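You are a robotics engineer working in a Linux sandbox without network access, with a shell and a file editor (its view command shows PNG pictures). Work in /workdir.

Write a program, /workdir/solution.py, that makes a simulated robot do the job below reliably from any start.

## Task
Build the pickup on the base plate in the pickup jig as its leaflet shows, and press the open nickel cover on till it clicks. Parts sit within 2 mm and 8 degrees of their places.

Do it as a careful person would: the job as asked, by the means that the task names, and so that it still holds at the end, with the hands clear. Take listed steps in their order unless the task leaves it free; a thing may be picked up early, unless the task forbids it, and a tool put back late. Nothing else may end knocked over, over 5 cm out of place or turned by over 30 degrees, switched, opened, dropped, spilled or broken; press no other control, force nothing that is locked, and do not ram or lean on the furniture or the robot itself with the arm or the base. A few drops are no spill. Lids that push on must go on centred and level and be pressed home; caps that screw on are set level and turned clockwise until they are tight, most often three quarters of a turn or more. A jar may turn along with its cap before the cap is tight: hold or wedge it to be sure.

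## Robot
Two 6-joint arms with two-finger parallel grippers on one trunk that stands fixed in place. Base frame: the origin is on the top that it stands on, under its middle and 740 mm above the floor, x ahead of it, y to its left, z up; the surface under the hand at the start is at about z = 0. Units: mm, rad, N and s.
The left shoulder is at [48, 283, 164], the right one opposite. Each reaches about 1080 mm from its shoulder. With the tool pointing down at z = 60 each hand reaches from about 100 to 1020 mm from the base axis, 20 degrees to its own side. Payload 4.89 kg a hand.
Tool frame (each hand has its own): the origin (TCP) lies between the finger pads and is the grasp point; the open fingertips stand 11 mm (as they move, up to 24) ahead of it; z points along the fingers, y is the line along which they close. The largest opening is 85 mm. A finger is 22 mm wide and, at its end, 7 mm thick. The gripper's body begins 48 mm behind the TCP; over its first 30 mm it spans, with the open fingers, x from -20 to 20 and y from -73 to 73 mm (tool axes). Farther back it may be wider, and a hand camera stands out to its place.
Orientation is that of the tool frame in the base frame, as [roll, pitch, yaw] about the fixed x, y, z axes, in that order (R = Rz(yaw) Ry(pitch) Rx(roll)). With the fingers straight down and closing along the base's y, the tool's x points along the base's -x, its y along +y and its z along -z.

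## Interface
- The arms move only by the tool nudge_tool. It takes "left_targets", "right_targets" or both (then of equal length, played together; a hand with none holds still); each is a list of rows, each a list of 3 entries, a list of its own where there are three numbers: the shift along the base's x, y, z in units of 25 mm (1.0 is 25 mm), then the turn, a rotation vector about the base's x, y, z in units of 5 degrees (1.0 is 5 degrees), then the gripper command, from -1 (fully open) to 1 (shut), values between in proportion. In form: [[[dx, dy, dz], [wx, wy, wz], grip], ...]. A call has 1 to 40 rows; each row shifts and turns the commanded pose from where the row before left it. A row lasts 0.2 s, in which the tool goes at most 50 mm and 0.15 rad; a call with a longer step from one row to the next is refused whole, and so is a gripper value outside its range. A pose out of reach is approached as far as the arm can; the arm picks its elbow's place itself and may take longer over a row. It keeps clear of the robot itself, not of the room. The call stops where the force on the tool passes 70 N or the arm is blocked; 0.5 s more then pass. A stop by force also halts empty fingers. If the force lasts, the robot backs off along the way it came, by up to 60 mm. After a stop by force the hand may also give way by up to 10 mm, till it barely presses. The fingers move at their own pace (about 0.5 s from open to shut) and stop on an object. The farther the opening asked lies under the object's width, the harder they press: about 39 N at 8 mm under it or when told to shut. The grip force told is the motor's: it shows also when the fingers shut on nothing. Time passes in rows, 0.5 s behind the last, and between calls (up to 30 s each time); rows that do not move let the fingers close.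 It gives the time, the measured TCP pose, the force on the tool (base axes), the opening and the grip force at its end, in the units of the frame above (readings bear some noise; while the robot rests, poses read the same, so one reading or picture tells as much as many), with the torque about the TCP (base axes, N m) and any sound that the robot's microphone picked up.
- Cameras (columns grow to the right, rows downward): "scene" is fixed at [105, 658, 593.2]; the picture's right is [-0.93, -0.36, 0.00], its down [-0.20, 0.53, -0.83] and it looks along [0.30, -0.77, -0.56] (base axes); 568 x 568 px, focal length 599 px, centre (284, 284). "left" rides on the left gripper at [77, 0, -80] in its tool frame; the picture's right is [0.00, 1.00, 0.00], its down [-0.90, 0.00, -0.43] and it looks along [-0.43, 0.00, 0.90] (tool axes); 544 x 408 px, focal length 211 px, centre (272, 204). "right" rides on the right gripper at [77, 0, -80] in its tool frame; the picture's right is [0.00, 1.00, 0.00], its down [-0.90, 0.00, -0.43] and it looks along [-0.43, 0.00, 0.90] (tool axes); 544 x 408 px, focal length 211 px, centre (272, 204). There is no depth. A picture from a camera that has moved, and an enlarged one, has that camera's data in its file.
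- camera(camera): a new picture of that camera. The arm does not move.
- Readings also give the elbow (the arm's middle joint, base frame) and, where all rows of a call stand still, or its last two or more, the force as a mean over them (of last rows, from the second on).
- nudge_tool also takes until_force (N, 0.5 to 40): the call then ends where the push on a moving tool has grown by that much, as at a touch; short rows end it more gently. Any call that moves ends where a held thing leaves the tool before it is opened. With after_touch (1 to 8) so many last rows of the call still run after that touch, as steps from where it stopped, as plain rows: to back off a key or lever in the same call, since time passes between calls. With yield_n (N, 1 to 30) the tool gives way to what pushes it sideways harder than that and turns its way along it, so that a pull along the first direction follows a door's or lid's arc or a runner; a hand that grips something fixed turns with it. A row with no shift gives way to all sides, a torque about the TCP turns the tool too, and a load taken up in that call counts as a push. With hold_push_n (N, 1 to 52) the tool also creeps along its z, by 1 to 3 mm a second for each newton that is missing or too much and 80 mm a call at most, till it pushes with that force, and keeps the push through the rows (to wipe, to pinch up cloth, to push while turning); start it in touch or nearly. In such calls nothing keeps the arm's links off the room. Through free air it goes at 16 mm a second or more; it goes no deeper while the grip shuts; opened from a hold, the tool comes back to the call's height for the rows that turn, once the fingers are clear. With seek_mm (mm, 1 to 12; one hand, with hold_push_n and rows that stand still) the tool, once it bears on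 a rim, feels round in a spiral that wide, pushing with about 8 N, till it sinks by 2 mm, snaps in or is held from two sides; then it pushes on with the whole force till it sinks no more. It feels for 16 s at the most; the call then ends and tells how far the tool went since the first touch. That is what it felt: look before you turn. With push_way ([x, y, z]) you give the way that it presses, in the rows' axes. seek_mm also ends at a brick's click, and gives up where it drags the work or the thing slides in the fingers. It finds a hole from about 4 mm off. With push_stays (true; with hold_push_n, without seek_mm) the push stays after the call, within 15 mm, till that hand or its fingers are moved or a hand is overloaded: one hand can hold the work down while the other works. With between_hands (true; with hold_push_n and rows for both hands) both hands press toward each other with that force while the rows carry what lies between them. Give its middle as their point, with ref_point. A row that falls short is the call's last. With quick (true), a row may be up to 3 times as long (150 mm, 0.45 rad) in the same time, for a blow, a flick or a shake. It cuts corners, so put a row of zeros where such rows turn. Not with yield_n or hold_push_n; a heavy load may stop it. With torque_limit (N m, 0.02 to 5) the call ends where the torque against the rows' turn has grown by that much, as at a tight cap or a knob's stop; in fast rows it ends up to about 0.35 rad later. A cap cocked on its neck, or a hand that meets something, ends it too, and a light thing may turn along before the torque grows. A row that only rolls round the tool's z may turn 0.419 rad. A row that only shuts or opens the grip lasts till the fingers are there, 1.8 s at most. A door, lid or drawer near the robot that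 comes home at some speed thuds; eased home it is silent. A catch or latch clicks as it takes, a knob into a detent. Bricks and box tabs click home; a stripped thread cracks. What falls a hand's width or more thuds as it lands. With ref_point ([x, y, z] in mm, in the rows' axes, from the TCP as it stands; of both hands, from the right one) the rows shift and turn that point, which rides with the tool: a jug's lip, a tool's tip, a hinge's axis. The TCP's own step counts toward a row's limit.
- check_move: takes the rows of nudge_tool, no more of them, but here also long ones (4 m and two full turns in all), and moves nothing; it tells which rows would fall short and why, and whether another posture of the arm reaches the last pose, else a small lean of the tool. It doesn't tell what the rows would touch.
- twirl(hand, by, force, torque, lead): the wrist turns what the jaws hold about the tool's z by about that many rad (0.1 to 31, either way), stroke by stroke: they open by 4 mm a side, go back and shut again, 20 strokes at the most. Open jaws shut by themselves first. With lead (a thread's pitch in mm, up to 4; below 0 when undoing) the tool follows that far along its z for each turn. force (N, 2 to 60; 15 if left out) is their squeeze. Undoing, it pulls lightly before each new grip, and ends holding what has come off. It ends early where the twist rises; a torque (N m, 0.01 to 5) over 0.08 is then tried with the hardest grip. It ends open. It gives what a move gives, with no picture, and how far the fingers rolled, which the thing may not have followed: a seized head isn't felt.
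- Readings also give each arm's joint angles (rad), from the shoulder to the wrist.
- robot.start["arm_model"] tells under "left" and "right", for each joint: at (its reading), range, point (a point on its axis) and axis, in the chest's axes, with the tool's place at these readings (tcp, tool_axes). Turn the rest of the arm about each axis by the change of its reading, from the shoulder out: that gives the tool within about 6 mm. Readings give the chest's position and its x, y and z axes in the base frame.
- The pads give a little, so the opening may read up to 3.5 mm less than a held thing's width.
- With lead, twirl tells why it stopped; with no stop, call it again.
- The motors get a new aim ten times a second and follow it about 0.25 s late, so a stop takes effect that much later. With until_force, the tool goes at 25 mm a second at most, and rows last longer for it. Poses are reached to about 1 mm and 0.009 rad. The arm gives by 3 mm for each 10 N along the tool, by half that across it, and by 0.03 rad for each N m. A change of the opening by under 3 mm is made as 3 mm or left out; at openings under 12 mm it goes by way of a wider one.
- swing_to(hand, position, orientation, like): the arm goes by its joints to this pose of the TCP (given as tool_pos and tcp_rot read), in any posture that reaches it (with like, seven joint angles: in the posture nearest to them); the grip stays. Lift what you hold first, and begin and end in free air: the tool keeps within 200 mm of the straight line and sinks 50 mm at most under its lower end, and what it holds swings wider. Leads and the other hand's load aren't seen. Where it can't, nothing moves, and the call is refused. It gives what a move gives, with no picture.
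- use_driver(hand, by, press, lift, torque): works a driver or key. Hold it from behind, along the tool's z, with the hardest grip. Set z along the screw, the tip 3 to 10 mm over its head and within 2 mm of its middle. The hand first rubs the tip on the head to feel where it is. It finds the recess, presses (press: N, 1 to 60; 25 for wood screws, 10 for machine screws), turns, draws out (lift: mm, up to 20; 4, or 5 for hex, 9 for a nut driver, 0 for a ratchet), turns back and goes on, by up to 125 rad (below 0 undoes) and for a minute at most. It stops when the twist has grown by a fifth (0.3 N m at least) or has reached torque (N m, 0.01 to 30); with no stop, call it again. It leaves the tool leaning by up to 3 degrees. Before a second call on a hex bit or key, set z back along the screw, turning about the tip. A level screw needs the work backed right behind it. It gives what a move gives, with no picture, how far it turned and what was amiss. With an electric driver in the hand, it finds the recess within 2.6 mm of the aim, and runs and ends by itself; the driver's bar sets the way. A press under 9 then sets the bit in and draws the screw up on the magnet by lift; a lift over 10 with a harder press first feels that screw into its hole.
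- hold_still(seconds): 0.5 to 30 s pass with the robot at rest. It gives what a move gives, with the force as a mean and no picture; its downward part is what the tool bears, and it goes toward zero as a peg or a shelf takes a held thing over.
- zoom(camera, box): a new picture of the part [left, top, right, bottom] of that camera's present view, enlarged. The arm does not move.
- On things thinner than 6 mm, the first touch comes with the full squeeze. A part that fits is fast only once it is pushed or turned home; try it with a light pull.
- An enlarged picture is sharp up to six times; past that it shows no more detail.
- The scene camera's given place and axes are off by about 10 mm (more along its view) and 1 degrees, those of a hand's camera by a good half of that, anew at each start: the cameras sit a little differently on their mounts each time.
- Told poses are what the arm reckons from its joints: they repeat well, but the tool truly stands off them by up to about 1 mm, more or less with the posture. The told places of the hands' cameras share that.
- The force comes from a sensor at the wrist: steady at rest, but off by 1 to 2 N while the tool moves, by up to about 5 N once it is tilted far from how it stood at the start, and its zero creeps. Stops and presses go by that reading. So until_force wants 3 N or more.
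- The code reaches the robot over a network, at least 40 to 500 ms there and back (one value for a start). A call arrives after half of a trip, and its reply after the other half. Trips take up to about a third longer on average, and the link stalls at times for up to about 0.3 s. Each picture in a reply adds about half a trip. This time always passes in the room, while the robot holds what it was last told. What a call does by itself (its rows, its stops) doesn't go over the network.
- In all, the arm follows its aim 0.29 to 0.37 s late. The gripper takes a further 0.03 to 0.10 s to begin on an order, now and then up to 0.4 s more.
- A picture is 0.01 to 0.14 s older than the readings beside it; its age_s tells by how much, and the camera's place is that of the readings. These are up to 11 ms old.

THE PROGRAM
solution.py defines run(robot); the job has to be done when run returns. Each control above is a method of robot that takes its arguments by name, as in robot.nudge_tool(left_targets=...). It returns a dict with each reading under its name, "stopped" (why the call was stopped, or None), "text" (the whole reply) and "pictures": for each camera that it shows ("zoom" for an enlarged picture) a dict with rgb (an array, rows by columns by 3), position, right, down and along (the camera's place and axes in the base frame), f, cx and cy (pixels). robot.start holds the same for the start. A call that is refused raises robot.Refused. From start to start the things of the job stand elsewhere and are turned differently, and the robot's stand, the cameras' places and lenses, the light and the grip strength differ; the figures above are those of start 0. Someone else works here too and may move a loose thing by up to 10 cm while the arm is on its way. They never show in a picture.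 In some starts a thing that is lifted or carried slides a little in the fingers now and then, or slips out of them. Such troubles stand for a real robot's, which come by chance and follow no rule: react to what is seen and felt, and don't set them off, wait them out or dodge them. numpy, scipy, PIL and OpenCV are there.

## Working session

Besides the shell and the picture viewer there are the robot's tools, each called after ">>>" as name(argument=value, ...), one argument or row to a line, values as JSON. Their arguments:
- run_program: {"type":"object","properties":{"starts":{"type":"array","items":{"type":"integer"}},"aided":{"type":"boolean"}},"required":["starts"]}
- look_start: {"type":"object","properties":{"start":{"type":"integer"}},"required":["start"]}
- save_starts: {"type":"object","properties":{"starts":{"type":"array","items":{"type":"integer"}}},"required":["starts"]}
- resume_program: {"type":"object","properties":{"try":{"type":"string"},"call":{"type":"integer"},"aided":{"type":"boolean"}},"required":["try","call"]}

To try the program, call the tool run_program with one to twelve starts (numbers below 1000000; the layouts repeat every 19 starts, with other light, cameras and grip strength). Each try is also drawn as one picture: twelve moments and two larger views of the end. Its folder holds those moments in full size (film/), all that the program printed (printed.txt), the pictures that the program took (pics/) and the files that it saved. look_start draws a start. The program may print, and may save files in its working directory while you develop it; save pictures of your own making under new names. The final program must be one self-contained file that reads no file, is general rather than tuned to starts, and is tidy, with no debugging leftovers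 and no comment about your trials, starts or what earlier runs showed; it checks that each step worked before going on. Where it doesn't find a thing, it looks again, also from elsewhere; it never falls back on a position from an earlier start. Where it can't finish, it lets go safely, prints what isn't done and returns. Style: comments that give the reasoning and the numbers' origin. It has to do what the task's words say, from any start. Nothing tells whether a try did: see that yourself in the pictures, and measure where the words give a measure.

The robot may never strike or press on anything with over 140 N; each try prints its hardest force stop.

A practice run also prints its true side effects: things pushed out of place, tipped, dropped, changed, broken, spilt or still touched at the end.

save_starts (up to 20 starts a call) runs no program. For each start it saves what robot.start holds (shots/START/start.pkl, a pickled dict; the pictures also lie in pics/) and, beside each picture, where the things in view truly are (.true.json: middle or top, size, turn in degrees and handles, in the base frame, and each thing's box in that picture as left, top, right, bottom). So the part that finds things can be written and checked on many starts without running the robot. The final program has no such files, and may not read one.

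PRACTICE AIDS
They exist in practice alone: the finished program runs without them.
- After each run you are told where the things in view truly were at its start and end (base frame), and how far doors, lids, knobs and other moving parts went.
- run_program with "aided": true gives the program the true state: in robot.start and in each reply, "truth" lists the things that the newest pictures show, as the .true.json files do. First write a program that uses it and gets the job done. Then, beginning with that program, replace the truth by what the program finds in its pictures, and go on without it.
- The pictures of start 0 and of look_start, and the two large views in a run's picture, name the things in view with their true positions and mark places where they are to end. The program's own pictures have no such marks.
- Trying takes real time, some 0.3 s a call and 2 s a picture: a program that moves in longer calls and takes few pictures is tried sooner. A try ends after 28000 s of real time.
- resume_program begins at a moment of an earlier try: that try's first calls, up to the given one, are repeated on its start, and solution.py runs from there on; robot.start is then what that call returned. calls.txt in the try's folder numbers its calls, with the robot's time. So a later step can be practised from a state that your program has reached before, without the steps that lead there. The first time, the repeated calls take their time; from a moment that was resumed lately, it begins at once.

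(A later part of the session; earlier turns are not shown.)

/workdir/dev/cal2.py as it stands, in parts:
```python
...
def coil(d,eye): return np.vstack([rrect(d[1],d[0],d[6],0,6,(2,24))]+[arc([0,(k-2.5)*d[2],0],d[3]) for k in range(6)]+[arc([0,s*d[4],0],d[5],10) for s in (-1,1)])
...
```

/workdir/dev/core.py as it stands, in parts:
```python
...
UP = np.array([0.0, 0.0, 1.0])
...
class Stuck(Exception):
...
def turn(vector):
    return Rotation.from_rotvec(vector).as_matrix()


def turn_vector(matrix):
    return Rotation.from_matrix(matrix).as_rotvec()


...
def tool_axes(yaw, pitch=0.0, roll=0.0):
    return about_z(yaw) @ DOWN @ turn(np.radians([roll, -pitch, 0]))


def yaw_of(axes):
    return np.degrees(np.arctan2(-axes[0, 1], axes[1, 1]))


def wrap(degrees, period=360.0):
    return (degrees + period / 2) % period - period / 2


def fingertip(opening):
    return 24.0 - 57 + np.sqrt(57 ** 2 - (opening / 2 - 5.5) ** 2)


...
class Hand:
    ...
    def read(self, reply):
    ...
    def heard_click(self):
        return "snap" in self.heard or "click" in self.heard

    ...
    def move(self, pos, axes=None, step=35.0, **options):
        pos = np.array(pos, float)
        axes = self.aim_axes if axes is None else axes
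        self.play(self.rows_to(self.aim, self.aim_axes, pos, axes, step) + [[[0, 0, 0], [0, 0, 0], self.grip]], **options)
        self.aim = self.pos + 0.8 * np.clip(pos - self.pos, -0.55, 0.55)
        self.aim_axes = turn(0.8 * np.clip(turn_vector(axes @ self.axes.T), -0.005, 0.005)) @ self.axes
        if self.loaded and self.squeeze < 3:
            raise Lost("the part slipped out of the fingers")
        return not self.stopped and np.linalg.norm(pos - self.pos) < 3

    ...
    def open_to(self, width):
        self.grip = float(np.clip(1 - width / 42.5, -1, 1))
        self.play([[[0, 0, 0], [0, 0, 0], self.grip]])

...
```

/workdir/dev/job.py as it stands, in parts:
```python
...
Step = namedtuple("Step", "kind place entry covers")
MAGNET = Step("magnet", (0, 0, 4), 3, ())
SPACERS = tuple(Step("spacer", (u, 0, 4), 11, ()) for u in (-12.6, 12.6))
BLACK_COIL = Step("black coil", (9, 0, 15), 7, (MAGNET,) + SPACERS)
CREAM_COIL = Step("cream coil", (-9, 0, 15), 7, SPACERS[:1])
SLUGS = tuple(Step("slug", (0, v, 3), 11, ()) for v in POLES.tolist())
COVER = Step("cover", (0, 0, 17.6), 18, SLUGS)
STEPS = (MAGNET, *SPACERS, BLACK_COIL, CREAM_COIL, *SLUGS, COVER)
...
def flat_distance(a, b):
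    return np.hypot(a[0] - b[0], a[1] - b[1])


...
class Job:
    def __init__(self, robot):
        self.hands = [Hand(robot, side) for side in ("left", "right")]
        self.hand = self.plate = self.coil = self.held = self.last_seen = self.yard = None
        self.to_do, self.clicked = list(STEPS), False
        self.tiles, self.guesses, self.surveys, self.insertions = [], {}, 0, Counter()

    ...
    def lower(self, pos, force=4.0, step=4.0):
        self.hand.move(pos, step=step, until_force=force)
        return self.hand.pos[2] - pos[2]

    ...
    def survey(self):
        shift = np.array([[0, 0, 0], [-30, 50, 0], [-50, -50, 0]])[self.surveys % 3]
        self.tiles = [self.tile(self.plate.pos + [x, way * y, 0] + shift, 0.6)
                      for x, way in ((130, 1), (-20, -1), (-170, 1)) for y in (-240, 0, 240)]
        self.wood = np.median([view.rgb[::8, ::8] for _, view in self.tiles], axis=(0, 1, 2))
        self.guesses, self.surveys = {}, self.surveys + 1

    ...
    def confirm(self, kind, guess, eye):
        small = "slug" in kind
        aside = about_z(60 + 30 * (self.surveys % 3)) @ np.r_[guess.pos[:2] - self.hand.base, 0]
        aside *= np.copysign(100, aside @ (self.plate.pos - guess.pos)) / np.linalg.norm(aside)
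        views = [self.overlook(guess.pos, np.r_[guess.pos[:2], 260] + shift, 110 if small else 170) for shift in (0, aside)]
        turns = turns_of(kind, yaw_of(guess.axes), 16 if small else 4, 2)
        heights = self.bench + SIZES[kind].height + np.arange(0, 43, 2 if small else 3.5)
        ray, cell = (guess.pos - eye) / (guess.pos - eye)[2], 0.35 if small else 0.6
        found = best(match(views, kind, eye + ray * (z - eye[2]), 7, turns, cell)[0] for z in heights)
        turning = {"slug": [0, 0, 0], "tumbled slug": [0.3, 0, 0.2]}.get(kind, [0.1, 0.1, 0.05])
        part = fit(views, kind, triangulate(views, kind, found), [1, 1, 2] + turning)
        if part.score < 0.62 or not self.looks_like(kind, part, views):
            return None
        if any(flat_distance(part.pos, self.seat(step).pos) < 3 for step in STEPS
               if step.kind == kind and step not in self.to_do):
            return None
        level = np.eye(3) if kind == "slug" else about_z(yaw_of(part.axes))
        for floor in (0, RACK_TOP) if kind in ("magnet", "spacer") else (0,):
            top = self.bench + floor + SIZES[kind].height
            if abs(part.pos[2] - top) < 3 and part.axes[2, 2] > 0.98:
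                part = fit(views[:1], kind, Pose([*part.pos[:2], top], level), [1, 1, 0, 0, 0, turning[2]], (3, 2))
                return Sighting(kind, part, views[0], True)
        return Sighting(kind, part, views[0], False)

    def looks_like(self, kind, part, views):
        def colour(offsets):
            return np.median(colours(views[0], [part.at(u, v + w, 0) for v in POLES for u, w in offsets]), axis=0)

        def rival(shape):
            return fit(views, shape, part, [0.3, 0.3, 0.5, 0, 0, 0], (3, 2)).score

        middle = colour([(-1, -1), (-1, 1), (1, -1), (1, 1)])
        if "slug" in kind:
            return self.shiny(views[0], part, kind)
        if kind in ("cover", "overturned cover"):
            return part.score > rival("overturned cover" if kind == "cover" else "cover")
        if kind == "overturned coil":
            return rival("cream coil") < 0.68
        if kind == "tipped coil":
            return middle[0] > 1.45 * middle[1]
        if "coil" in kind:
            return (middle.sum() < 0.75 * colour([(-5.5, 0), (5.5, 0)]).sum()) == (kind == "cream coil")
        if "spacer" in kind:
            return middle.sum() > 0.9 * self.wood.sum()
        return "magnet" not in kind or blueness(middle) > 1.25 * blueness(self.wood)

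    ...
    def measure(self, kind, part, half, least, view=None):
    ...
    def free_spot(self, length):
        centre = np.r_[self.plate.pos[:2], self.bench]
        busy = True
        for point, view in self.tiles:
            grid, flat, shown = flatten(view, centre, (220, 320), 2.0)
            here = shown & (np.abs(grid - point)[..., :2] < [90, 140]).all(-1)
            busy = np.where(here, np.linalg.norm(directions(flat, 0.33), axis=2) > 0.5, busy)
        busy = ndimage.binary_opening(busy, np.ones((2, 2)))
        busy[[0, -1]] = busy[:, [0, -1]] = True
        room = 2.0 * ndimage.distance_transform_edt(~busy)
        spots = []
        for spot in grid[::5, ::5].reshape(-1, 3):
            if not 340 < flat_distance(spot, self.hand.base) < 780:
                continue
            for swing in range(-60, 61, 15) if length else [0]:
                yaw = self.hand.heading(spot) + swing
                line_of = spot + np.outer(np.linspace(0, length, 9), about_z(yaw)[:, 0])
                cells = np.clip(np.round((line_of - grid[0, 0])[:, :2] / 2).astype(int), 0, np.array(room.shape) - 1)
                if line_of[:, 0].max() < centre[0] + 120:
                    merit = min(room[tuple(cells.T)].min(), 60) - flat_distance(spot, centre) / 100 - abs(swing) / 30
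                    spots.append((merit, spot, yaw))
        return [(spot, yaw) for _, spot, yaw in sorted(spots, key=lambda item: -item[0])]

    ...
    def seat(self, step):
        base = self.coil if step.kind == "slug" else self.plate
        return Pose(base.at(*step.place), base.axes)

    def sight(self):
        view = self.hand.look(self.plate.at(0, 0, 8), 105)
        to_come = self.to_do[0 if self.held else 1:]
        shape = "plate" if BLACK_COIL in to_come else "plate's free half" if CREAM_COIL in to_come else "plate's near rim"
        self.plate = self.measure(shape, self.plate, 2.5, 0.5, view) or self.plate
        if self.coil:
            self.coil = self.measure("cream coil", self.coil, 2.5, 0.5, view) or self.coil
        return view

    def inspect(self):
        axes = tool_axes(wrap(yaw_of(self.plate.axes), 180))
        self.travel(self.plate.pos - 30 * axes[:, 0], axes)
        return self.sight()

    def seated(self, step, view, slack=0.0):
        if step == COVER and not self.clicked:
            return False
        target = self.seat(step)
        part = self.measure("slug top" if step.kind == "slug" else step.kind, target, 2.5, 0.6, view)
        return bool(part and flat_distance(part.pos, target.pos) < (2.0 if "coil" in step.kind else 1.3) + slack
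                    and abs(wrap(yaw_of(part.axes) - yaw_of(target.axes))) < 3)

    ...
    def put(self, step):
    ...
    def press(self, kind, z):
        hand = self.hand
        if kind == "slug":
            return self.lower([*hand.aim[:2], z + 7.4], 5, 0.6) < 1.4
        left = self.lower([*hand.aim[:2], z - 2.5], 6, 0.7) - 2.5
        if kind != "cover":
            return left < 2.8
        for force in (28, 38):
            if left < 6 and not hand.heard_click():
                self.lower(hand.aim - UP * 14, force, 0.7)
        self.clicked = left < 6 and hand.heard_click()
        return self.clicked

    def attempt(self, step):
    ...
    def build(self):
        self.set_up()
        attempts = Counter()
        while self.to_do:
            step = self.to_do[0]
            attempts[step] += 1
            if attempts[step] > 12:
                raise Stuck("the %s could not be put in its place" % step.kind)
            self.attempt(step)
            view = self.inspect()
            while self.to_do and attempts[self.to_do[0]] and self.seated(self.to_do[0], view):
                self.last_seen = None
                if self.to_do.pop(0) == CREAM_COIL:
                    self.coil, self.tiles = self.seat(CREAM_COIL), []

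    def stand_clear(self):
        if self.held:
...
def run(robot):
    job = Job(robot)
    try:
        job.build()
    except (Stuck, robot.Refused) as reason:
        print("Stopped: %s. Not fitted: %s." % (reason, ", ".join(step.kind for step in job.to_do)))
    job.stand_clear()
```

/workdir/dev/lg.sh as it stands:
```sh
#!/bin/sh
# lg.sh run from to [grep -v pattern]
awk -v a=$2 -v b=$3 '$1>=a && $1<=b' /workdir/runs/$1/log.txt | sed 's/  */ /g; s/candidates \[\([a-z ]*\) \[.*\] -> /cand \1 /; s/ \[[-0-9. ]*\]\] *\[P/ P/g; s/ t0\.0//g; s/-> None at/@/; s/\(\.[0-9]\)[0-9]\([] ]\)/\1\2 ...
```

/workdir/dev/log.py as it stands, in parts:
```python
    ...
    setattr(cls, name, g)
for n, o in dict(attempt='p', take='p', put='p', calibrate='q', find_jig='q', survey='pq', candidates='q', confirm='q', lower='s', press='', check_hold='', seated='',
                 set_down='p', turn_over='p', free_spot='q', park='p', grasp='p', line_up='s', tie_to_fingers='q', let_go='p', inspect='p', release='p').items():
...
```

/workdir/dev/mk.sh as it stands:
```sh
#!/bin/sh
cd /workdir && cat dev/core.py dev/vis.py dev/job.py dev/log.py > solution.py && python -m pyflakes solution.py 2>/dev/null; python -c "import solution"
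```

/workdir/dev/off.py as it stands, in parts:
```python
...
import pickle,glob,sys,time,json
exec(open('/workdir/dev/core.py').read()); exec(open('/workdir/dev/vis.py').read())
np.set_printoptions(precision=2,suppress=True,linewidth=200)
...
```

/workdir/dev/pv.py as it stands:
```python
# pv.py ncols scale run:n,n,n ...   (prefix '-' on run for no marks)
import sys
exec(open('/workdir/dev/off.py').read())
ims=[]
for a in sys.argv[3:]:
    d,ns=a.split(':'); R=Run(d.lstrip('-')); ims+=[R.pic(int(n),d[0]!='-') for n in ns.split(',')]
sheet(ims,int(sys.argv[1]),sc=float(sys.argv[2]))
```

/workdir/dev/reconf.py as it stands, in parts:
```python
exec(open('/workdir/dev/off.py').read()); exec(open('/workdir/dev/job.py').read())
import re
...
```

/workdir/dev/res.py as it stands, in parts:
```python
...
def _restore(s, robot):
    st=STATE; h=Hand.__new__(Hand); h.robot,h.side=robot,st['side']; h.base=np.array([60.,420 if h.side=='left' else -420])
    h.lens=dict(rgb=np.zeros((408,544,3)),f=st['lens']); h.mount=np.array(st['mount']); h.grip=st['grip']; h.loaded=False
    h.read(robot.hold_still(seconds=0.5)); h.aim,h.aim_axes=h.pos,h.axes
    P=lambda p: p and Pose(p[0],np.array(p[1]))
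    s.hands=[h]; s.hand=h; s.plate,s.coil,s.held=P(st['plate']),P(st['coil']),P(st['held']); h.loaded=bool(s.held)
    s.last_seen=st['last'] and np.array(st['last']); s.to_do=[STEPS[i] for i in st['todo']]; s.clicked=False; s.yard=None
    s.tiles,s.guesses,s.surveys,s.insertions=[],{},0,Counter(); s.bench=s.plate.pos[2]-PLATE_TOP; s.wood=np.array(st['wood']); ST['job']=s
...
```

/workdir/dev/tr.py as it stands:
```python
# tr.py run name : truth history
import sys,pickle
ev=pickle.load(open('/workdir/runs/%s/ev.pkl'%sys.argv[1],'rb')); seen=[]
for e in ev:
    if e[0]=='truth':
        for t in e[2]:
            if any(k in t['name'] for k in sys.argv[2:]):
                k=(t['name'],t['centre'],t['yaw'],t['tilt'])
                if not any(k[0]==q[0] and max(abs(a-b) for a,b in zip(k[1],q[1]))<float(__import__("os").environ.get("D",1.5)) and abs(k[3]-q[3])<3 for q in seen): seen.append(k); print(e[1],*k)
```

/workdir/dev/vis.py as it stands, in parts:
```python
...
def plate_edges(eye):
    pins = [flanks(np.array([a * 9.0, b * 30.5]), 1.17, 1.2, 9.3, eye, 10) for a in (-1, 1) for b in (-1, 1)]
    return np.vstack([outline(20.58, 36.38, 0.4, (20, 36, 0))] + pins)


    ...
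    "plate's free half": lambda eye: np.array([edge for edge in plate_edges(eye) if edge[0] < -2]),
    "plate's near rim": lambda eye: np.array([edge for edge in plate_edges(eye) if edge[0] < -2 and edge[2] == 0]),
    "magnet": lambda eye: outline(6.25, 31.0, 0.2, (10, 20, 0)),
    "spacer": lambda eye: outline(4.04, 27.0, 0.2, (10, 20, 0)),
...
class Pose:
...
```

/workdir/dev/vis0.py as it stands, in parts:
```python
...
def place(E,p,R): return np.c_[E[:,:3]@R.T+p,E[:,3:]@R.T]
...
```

View /workdir/pics/a.png

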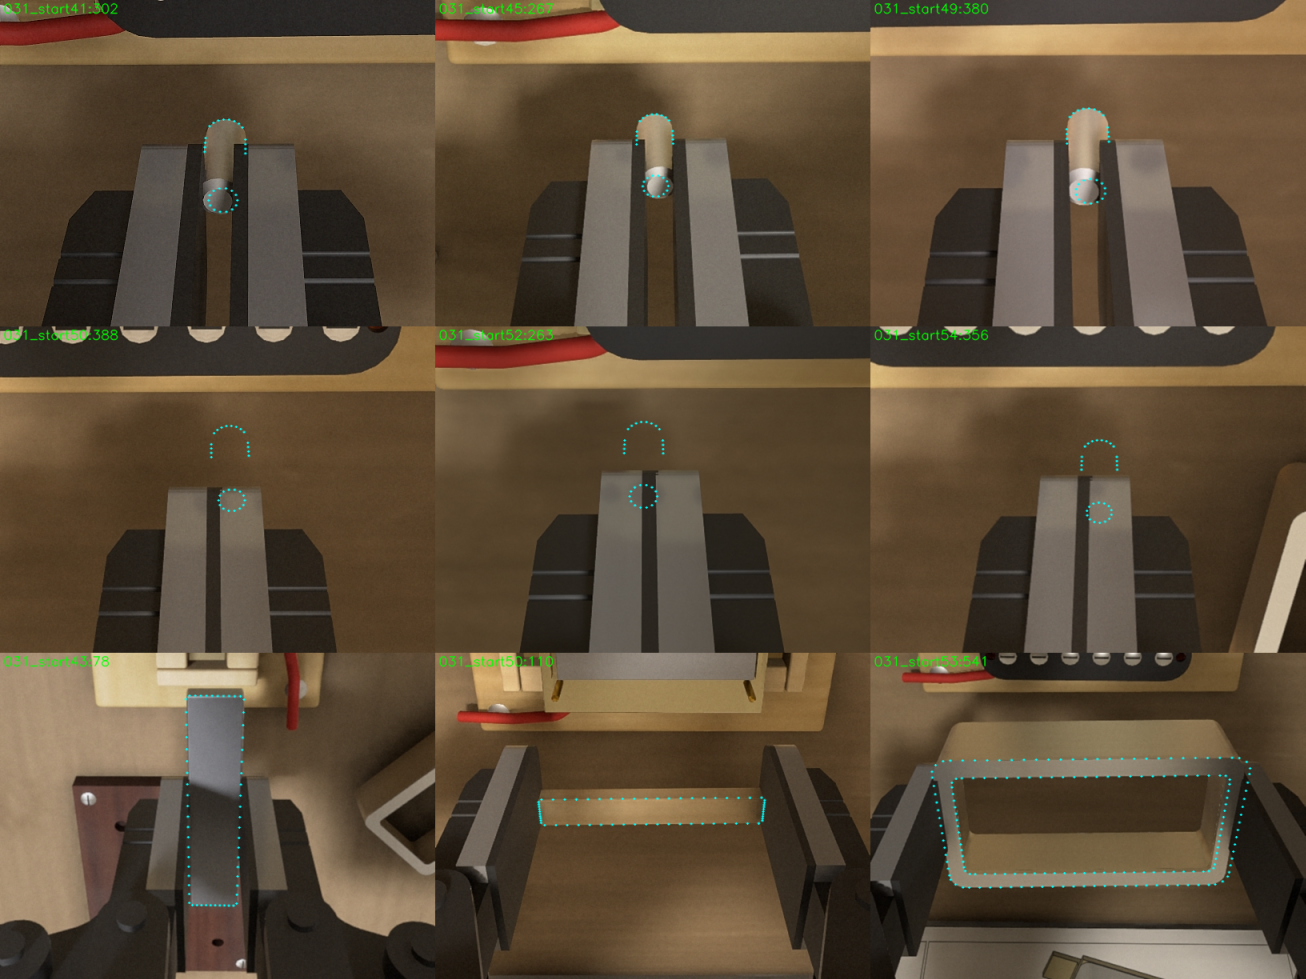

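```bash
cd /workdir; dev/lg.sh 031_start52 250 285 "free_spot\|cand"; D=0.9 python dev/tr.py 031_start52 slug | grep -v cream | awk '$1>250 && $1<300'; dev/lg.sh 031_start54 345 372 "free_spot\|cand";  D=0.9 python dev/tr.py 031_start54 slug | grep -v cream | awk '$1>345 && $1<380'; D=0.9 python dev/tr.py 031_start50 slug | grep -v cream | awk '$1>375 && $1<410'
```

```text
 252 open_to [13.8] @ [207.3 0.7 94.7] F [0.1 -0.6 -0.6] w 13.6 q 0.1 
 253 match slug d[0.1 0.1 0.0] s0.9 fit P(201.6 1.1 14.4 y-0.0 s1.00)
 254 lower [[207.6 1.1 47.3]] -> -0.8 at [207.8 0.4 46.5] F [-0.1 0.6 -0.3] w 13.6 q 0.1 
 255 match slug d[0.1 -0.1 0.0] s0.9 fit P(201.7 1.0 14.4 y-0.0 s0.94)
 257 lower [[207.7 1.0 33.3]] -> 0.1 at [207.7 0.4 33.5] F [-0.2 0.1 -0.2] w 13.6 q 0.1 
 258 open_to [0.3] @ [207.8 0.3 33.4] F [0.2 0.3 2.6] w 4.8 q 33.9 
 259 take -> G(0,0,6)
 259 > put [slug(0, -25.0)] t=384
 260 !! None stopped in row 5 (left hand): the held thing left the tool; the commanded pose is now the measured one
 263 match held slug d[-1.8 -0.9 0.0] s0.1 fit P(354.5 -26.2 75.3 y0.0 s0.07)
 263 check_hold [slug] -> False
 263 put -> False
 263 > park [0] t=387
 264 > set_down [[445.7 -10.5 0.4] R(y-34.8)] t=387
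 267 lower [[445.7 -10.5 44.1]] -> 0.1 at [445.8 -11.2 44.3] F [-0.4 0.0 -0.3] w 0.0 q 29.8 
 268 lower [[445.7 -10.5 22.1] 3.0 0.8] -> 1.5 at [445.2 -10.9 23.7] F [0.0 0.3 0.1] w 0.0 q 30.3 STOP
 269 open_to [8.0] @ [445.2 -10.9 24.1] F [-0.6 0.1 0.6] w 8.1 q 0.0 
 274 match plate's near rim d[0.0 0.0 0.0] s0.8 fit P(335.7 -0.7 26.4 y0.2 s0.83)
 274 match cream coil d[0.0 -0.3 0.0] s0.9 fit P(326.8 -0.9 41.4 y0.3 s0.91)
 274 match slug top d[0.0 0.4 0.0] s0.56
 274 seated [slug(0, -25.0) V274] -> False
 274 > attempt [slug(0, -25.0)] t=407
 280 confirm [slug P(435.6 58.1 14.4 y-0.0 s0.77) [436.9 -9.4 361.1]] -> [slug P(435.8 58.0 14.4 y-0.0 s1.00) V278 True] m0.8 P(435.8 58.0 13.5 y0.0 s0.94)
 281 > grasp [G(0,0,6) P(435.8 58.0 14.4 y-0.0 s1.00)] t=414
 284 open_to [13.8] @ [441.7 57.6 95.1] F [0.4 0.3 -0.3] w 14.0 q 0.0 
 285 match slug d[0.0 0.1 0.0] s0.9 fit P(435.9 58.1 14.4 y-0.0 s1.00)
258 pole slug [201.0, 1.0, 7.0] 134.0 4
259 pole slug [201.0, 1.0, 15.0] 134.0 4
291 pole slug [435.0, 58.0, 15.0] 110.0 1
292 pole slug [435.0, 58.0, 68.0] 110.0 1
294 pole slug [356.0, -26.0, 69.0] 110.0 1
296 pole slug [356.0, -25.0, 64.0] 110.0 1
299 pole slug [326.0, -26.0, 56.0] 110.0 1
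 345 open_to [13.8] @ [492.7 -133.0 94.8] F [0.1 0.3 -0.3] w 12.8 q 0.1 
 346 match slug d[-0.1 0.3 0.0] s0.9 fit P(487.2 -131.2 13.8 y-0.0 s0.94)
 347 lower [[493.0 -132.7 46.7]] -> -0.7 at [493.0 -133.2 46.0] F [0.2 0.0 0.2] w 12.8 q 0.1 
 348 match slug d[0.1 0.0 0.0] s0.8 fit P(487.3 -131.1 13.8 y-0.0 s0.89)
 350 lower [[493.1 -132.7 32.7]] -> 0.5 at [492.9 -133.0 33.3] F [0.0 0.3 0.3] w 12.8 q 0.0 
 351 open_to [0.3] @ [492.9 -133.0 33.4] F [-0.4 0.1 0.3] w 4.8 q 29.4 
 352 take -> G(-15,0,6)
 352 > put [slug(0, 5.0)] t=492
 353 !! None stopped in row 5 (left hand): the held thing left the tool; the commanded pose is now the measured one
 356 match held slug d[0.4 1.5 0.0] s0.1 fit P(355.5 5.3 75.8 y14.7 t0.2 s0.08)
 356 check_hold [slug] -> False
 356 put -> False
 356 > park [0] t=496
 357 > set_down [[445.9 -30.6 -0.1] R(y-36.5)] t=496
 360 lower [[445.9 -30.6 43.6]] -> -0.7 at [445.9 -30.8 42.9] F [-0.2 -0.1 0.2] w 0.0 q 26.8 
 361 lower [[445.9 -30.6 21.6] 3.0 0.8] -> 2.0 at [446.2 -30.8 23.7] F [0.1 -0.2 0.5] w 0.0 q 26.6 STOP
 362 open_to [8.0] @ [446.1 -30.7 24.1] F [-0.3 0.1 1.3] w 8.0 q 0.1 
 367 match plate's near rim d[-0.3 0.0 0.0] s0.9 fit P(335.6 -0.7 25.8 y-0.3 s0.85)
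 367 match cream coil d[-0.3 -0.3 0.0] s0.8 fit P(325.5 -1.3 40.8 y-0.4 s0.72)
 367 match slug top d[-0.4 0.3 0.0] s0.54
 367 seated [slug(0, 5.0) V367] -> False
 367 > attempt [slug(0, 5.0)] t=516
351 pole slug [487.0, -131.0, 7.0] -8.0 3
352 pole slug [487.0, -131.0, 15.0] -8.0 2
353 pole slug [486.0, -131.0, 7.0] 25.0 0
384 pole slug [235.0, -212.0, 14.0] -29.0 2
385 pole slug [235.0, -212.0, 7.0] -11.0 0
```

```bash
cd /workdir; grep -h "confirm \[tipped cover" runs/031_start5[12]/log.txt runs/028_start1/log.txt runs/027_start1/log.txt | grep -v -- "-> None" | sed 's/  */ /g; s/confirm.*-> //' | cut -c1-200 | head -20; python dev/pv.py 4 0.7 031_start51:560,562,757,759
```

```text
 562 [tipped cover P(545.58 21.23 47.42 y-9.5 t8.6 s0.63) V560 False] m0.55 P(545.58 21.23 47.42 y-9.5 t8.6 s0.63)
 759 [tipped cover P(228.37 -107.46 44.62 y-57.9 t2.0 s0.65) V757 False] m0.58 P(228.37 -107.46 44.62 y-57.9 t2.0 s0.65)
 984 [tipped cover P(228.66 -107.17 41.61 y-58.2 t0.0 s0.74) V982 True] m0.60 P(228.34 -107.28 44.02 y-57.9 t1.0 s0.67)
1137 [tipped cover P(230.77 -105.96 41.61 y-58.0 t0.0 s0.64) V1135 True] m0.59 P(230.80 -105.95 40.14 y-58.1 t4.4 s0.63)
1216 [tipped cover P(228.78 -107.18 41.61 y-58.2 t0.0 s0.75) V1214 True] m0.58 P(228.57 -107.22 43.11 y-57.9 t1.1 s0.66)
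1443 [tipped cover P(229.91 -106.43 46.68 y-57.8 t5.1 s0.63) V1441 False] m0.59 P(229.91 -106.43 46.68 y-57.8 t5.1 s0.63)
1662 [tipped cover P(228.68 -107.29 41.61 y-58.2 t0.0 s0.76) V1660 True] m0.57 P(228.46 -107.38 43.40 y-57.9 t0.8 s0.65)
1813 [tipped cover P(230.67 -106.10 41.61 y-58.3 t0.0 s0.66) V1811 True] m0.59 P(230.50 -106.09 42.04 y-58.0 t1.5 s0.65)
2102 [tipped cover P(228.74 -107.21 41.61 y-58.0 t0.0 s0.79) V2100 True] m0.58 P(228.58 -107.28 43.01 y-57.9 t1.0 s0.67)
 945 [tipped cover P(451.67 -6.56 41.76 y-34.0 t0.0 s0.51) V943 True] m0.58 P(451.90 -6.31 39.86 y-33.9 t0.8 s0.65)
 381 [tipped cover P(340.54 222.40 41.27 y47.3 t0.0 s0.89) V379] m0.91 P(340.52 222.37 40.85 y47.3 t0.6 s0.84)
 446 [tipped cover P(339.79 221.89 41.27 y47.2 t0.0 s0.83) V444] m0.90 P(339.93 221.81 41.60 y47.1 t1.0 s0.94)
```

View /workdir/pics/a.png

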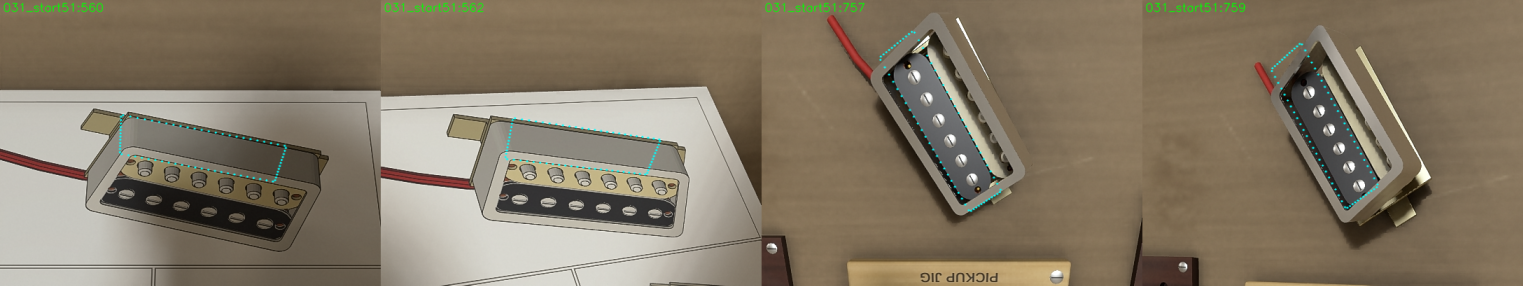

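```bash
cd /workdir; python - <<'E'
import re
def sub(f,a,b):
    s=open(f).read(); assert s.count(a)==1,(f,a,s.count(a)); open(f,'w').write(s.replace(a,b))
c='dev/core.py'; j='dev/job.py'; v='dev/vis.py'
sub(c,'''        if self.loaded and self.squeeze < 3:''','''        if self.loaded and (self.squeeze < 3 or self.width < 2 or "left the tool" in (self.stopped or "")):''')
sub(v,'''    "plate's near rim": lambda eye: np.array([edge for edge in plate_edges(eye) if edge[0] < -2 and edge[2] == 0]),\n''','')
sub(j,'''        self.to_do, self.clicked = list(STEPS), False
        self.tiles, self.guesses, self.surveys, self.insertions = [], {}, 0, Counter()''','''        self.to_do, self.insertions = list(STEPS), Counter()
        self.tiles, self.guesses, self.surveys = [], {}, 0''')
sub(j,'''        if any(flat_distance(part.pos, self.seat(step).pos) < 3 for step in STEPS
               if step.kind == kind and step not in self.to_do):
            return None''','''        built_in = [self.seat(step).pos for step in STEPS if step not in self.to_do and (step.kind == "slug") == small]
        if any(flat_distance(part.pos, pos) < 3 and (small or abs(part.pos[2] - pos[2]) < 3) for pos in built_in):
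            return None''')
sub(j,'''        if kind == "overturned coil":''','''        if kind == "tipped cover":
            return part.score > 0.75
        if kind == "overturned coil":''')
sub(j,'''        shape = "plate" if BLACK_COIL in to_come else "plate's free half" if CREAM_COIL in to_come else "plate's near rim"
        self.plate = self.measure(shape, self.plate, 2.5, 0.5, view) or self.plate
        if self.coil:
            self.coil = self.measure("cream coil", self.coil, 2.5, 0.5, view) or self.coil
        return view''','''        if CREAM_COIL in to_come:
            shape = "plate" if BLACK_COIL in to_come else "plate's free half"
            self.plate = self.measure(shape, self.plate, 2.5, 0.5, view) or self.plate
        elif self.coil and to_come:
            self.coil = self.measure("cream coil", self.coil, 2.5, 0.5, view) or self.coil
            black = to_come == [COVER] and self.measure("black coil", self.seat(BLACK_COIL), 2.5, 0.5, view)
            if black:
                halfway = turn(turn_vector(black.axes @ self.coil.axes.T) / 2)
                self.plate = Pose((black.pos + self.coil.pos) / 2 - UP * BLACK_COIL.place[2], halfway @ self.coil.axes)
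        return view''')
sub(j,'''        if step == COVER and not self.clicked:
            return False
''','')
sub(j,'''(2.0 if "coil" in step.kind else 1.3) + slack''','''(1.3 if step in (MAGNET, *SPACERS, *SLUGS) else 2.0) + slack''')
sub(j,'''        left = self.lower([*hand.aim[:2], z - 2.5], 6, 0.7) - 2.5
        if kind != "cover":
            return left < 2.8
        for force in (28, 38):
            if left < 6 and not hand.heard_click():
                self.lower(hand.aim - UP * 14, force, 0.7)
        self.clicked = left < 6 and hand.heard_click()
        return self.clicked
''','''        left = self.lower([*hand.aim[:2], z - 2.5], 8 if "coil" in kind else 6, 0.7) - 2.5
        return left < (5.0 if kind == "cover" else 2.8)

    def click_cover(self):
        hand = self.hand
        for force in (32, 40, 40):
            cover = self.measure("cover", self.seat(COVER), 2.5, 0.6, self.inspect()) or self.seat(COVER)
            hand.open_to(61)
            touch = cover.pos + UP * fingertip(hand.width)
            hand.move(touch + UP * 8, tool_axes(wrap(yaw_of(cover.axes), 180)), step=8)
            self.lower(touch - UP * 19, force, 0.7)
            clicked = hand.heard_click()
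            for _ in range(2):
                hand.move([*hand.aim[:2], touch[2] + 15], step=4)
            if clicked:
                return
        raise Stuck("the cover is on but did not click")
''')
sub(j,'''                    self.coil, self.tiles = self.seat(CREAM_COIL), []
''','''                    self.coil, self.tiles = self.seat(CREAM_COIL), []
        self.click_cover()
''')
sub(j,'COVER = Step("cover", (0, 0, 17.6), 18, SLUGS)','COVER = Step("cover", (0, 0, 18.5), 17, SLUGS)')
sub(j,'''        busy = True
        for point''','''        busy = True
        if not self.tiles:
            self.survey()
        for point''')
sub(j,'''        print("Stopped: %s. Not fitted: %s." % (reason, ", ".join(step.kind for step in job.to_do)))''','''        print("Stopped: %s. Not done: %s." % (reason, ", ".join([step.kind for step in job.to_do] + ["the cover's click"])))''')
sub('dev/log.py',"press='', ","press='', click_cover='p', ")
sub('dev/res.py'," s.clicked=False;","")
E
cat > /tmp/exp2.py <<'E'
def exp(job):
    job.put(COVER)
    view=job.inspect()
    if job.seated(COVER,view): job.to_do.pop(0)
    _build(job)
E
python dev/res.py 031_start40 464 /tmp/exp2.py
```

```text
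(no output)
```

>>> resume_program(
  try="031_start40",
  call=464,
  aided=true,
)

```text
start 40: the program ran to its end; ended at 793 s after 40 calls; force stops 0; side effects: none; picture: runs/035_start40/film.png
truly, at the start (base frame, mm): bar magnet middle [327.0, 156.0, 16.0], turned -91.0 degrees; maple spacer middle [282.0, 151.0, 16.0], turned -91.0 degrees; maple spacer middle [362.0, 150.0, 16.0], turned -90.0 degrees; cream slug coil middle [200.0, -128.0, 6.0], turned 24.0 degrees; black screw coil middle [178.0, -225.0, 6.0], turned -91.0 degrees; pole slug middle [455.0, 105.0, 7.0], turned 155.0 degrees; open nickel cover middle [460.0, -135.0, 9.0], turned 89.0 degrees; brass tuner washer middle [400.0, 340.0, 15.0], turned -90.0 degrees; cracked bridge middle [355.0, -350.0, 8.0], turned -90.0 degrees; brass tuner washer middle [400.0, 380.0, 15.0], turned -90.0 degrees; pickup leaflet middle [614.0, 61.0, 133.0], turned -86.0 degrees; brass tuner washer middle [400.0, 420.0, 15.0], turned -90.0 degrees; ukulele tuner middle [319.0, 318.0, 21.0], turned -90.0 degrees; pickup base plate middle [341.0, -13.0, 24.0], turned -90.0 degrees; brass tuner washer middle [400.0, 460.0, 15.0], turned -90.0 degrees; ukulele tuner middle [319.0, 368.0, 21.0], turned -90.0 degrees
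truly, at the end (base frame, mm): bar magnet middle [335.0, 0.0, 28.0], turned 90.0 degrees; maple spacer middle [348.0, 0.0, 28.0], turned -90.0 degrees; maple spacer middle [323.0, -1.0, 28.0], turned -90.0 degrees; cream slug coil middle [326.0, -1.0, 35.0], turned 90.0 degrees; black screw coil middle [344.0, 0.0, 35.0], turned -90.0 degrees; pole slug middle [326.0, 4.0, 38.0], turned 25.0 degrees; pole slug middle [326.0, -26.0, 38.0], turned 24.0 degrees; pole slug middle [326.0, -5.0, 38.0], turned -49.0 degrees; pole slug middle [326.0, 24.0, 38.0], turned 158.0 degrees; pole slug middle [326.0, -15.0, 38.0], turned 109.0 degrees; pole slug middle [326.0, 14.0, 38.0], turned 49.0 degrees; open nickel cover middle [335.0, 0.0, 35.0], turned 90.0 degrees; pickup base plate middle [341.0, -13.0, 24.0], turned -90.0 degrees; pickup leaflet middle [614.0, 61.0, 133.0], turned -86.0 degrees; ukulele tuner middle [319.0, 318.0, 21.0], turned -90.0 degrees; tuner nut middle [250.0, 318.0, 3.0], turned -90.0 degrees
 calls 40 t 793.3 retries 0
```

```bash
cd /workdir; dev/lg.sh 035_start40 0 100 "slug"
```

```text
 0 begin
 1 > put [cover(0, 0)] t=727
 5 match cover d[0.0 -0.6 0.0] s0.9 fit P(365.7 -0.2 90.8 y-0.3 t0.2 s0.85)
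 6 match cream coil d[0.3 0.0 0.0] s0.7 fit P(326.4 0.0 41.1 y-0.0 s0.60)
 6 match black coil d[0.0 -0.3 0.0] s0.9 fit P(344.9 0.4 41.1 y-0.3 s0.96)
 8 match cover d[0.0 0.6 0.0] s0.9 fit P(365.7 0.0 77.9 y-0.3 t0.2 s0.85)
 9 match cream coil d[0.0 0.3 0.0] s0.7 fit P(326.5 0.2 41.1 y0.0 s0.66)
 9 match black coil d[0.3 0.6 0.0] s0.9 fit P(345.0 0.6 41.1 y-0.3 s0.97)
 14 line_up [cover(0, 0)] @ [335.7 0.8 67.6] F [0.3 -0.1 0.1] w 72.8 q 32.6 
 15 lower [[335.6 0.3 45.7] 6 0.7] -> 17.2 at [335.7 0.3 63.0] F [0.2 0.3 2.4] w 72.8 q 32.8 STOP
 15 press [cover 48.2] -> False
 18 match cover d[-0.6 -0.3 0.0] s0.8 fit P(365.8 0.4 77.1 y-0.2 t0.1 s0.84)
 19 match cream coil d[0.0 0.0 0.0] s0.7 fit P(326.4 0.1 41.1 y-0.0 s0.66)
 19 match black coil d[0.0 0.0 0.0] s0.9 fit P(344.8 0.4 41.1 y-0.3 s0.95)
 24 line_up [cover(0, 0)] @ [336.5 0.9 67.7] F [-0.2 -0.2 0.4] w 72.8 q 32.4 
 25 lower [[336.3 0.6 45.9] 6 0.7] -> 3.0 at [336.4 0.5 49.0] F [0.1 0.6 2.0] w 72.8 q 32.5 STOP
 25 press [cover 48.4] -> True
 26 open_to [80.8] @ [336.4 0.5 49.0] F [0.8 0.6 0.5] w 81.6 q 0.2 
 31 match cover d[0.9 -0.3 0.0] s0.9 fit P(336.6 0.0 44.6 y-0.1 s0.93)
 31 seated [cover(0, 0) V31] -> True
 31 > click_cover [] t=772
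 34 match cover d[0.9 -0.3 0.0] s0.9 fit P(336.6 0.1 44.6 y-0.1 s0.90)
 35 open_to [61] @ [365.6 0.3 95.7] F [0.3 -0.4 0.6] w 60.9 q 0.0 
 37 !! snap stopped in row 35 (left hand): the force on the tool changed by as much as was asked; the commanded pose now lies on the row's line, as far along as the tool got
 37 lower [[336.6 0.1 43.8] 32 0.7] -> 17.6 at [336.7 -1.4 61.5] F [-0.8 0.7 5.4] w 60.4 q 0.6 STOP
 40 END t=793 mount [-1.7 -5.0 -5.4 -6.1 1.3 3.9] P(335.6 0.2 26.1 y-0.1 s0.00)
```

```bash
cd /workdir; dev/mk.sh
```

```text
(no output)
```

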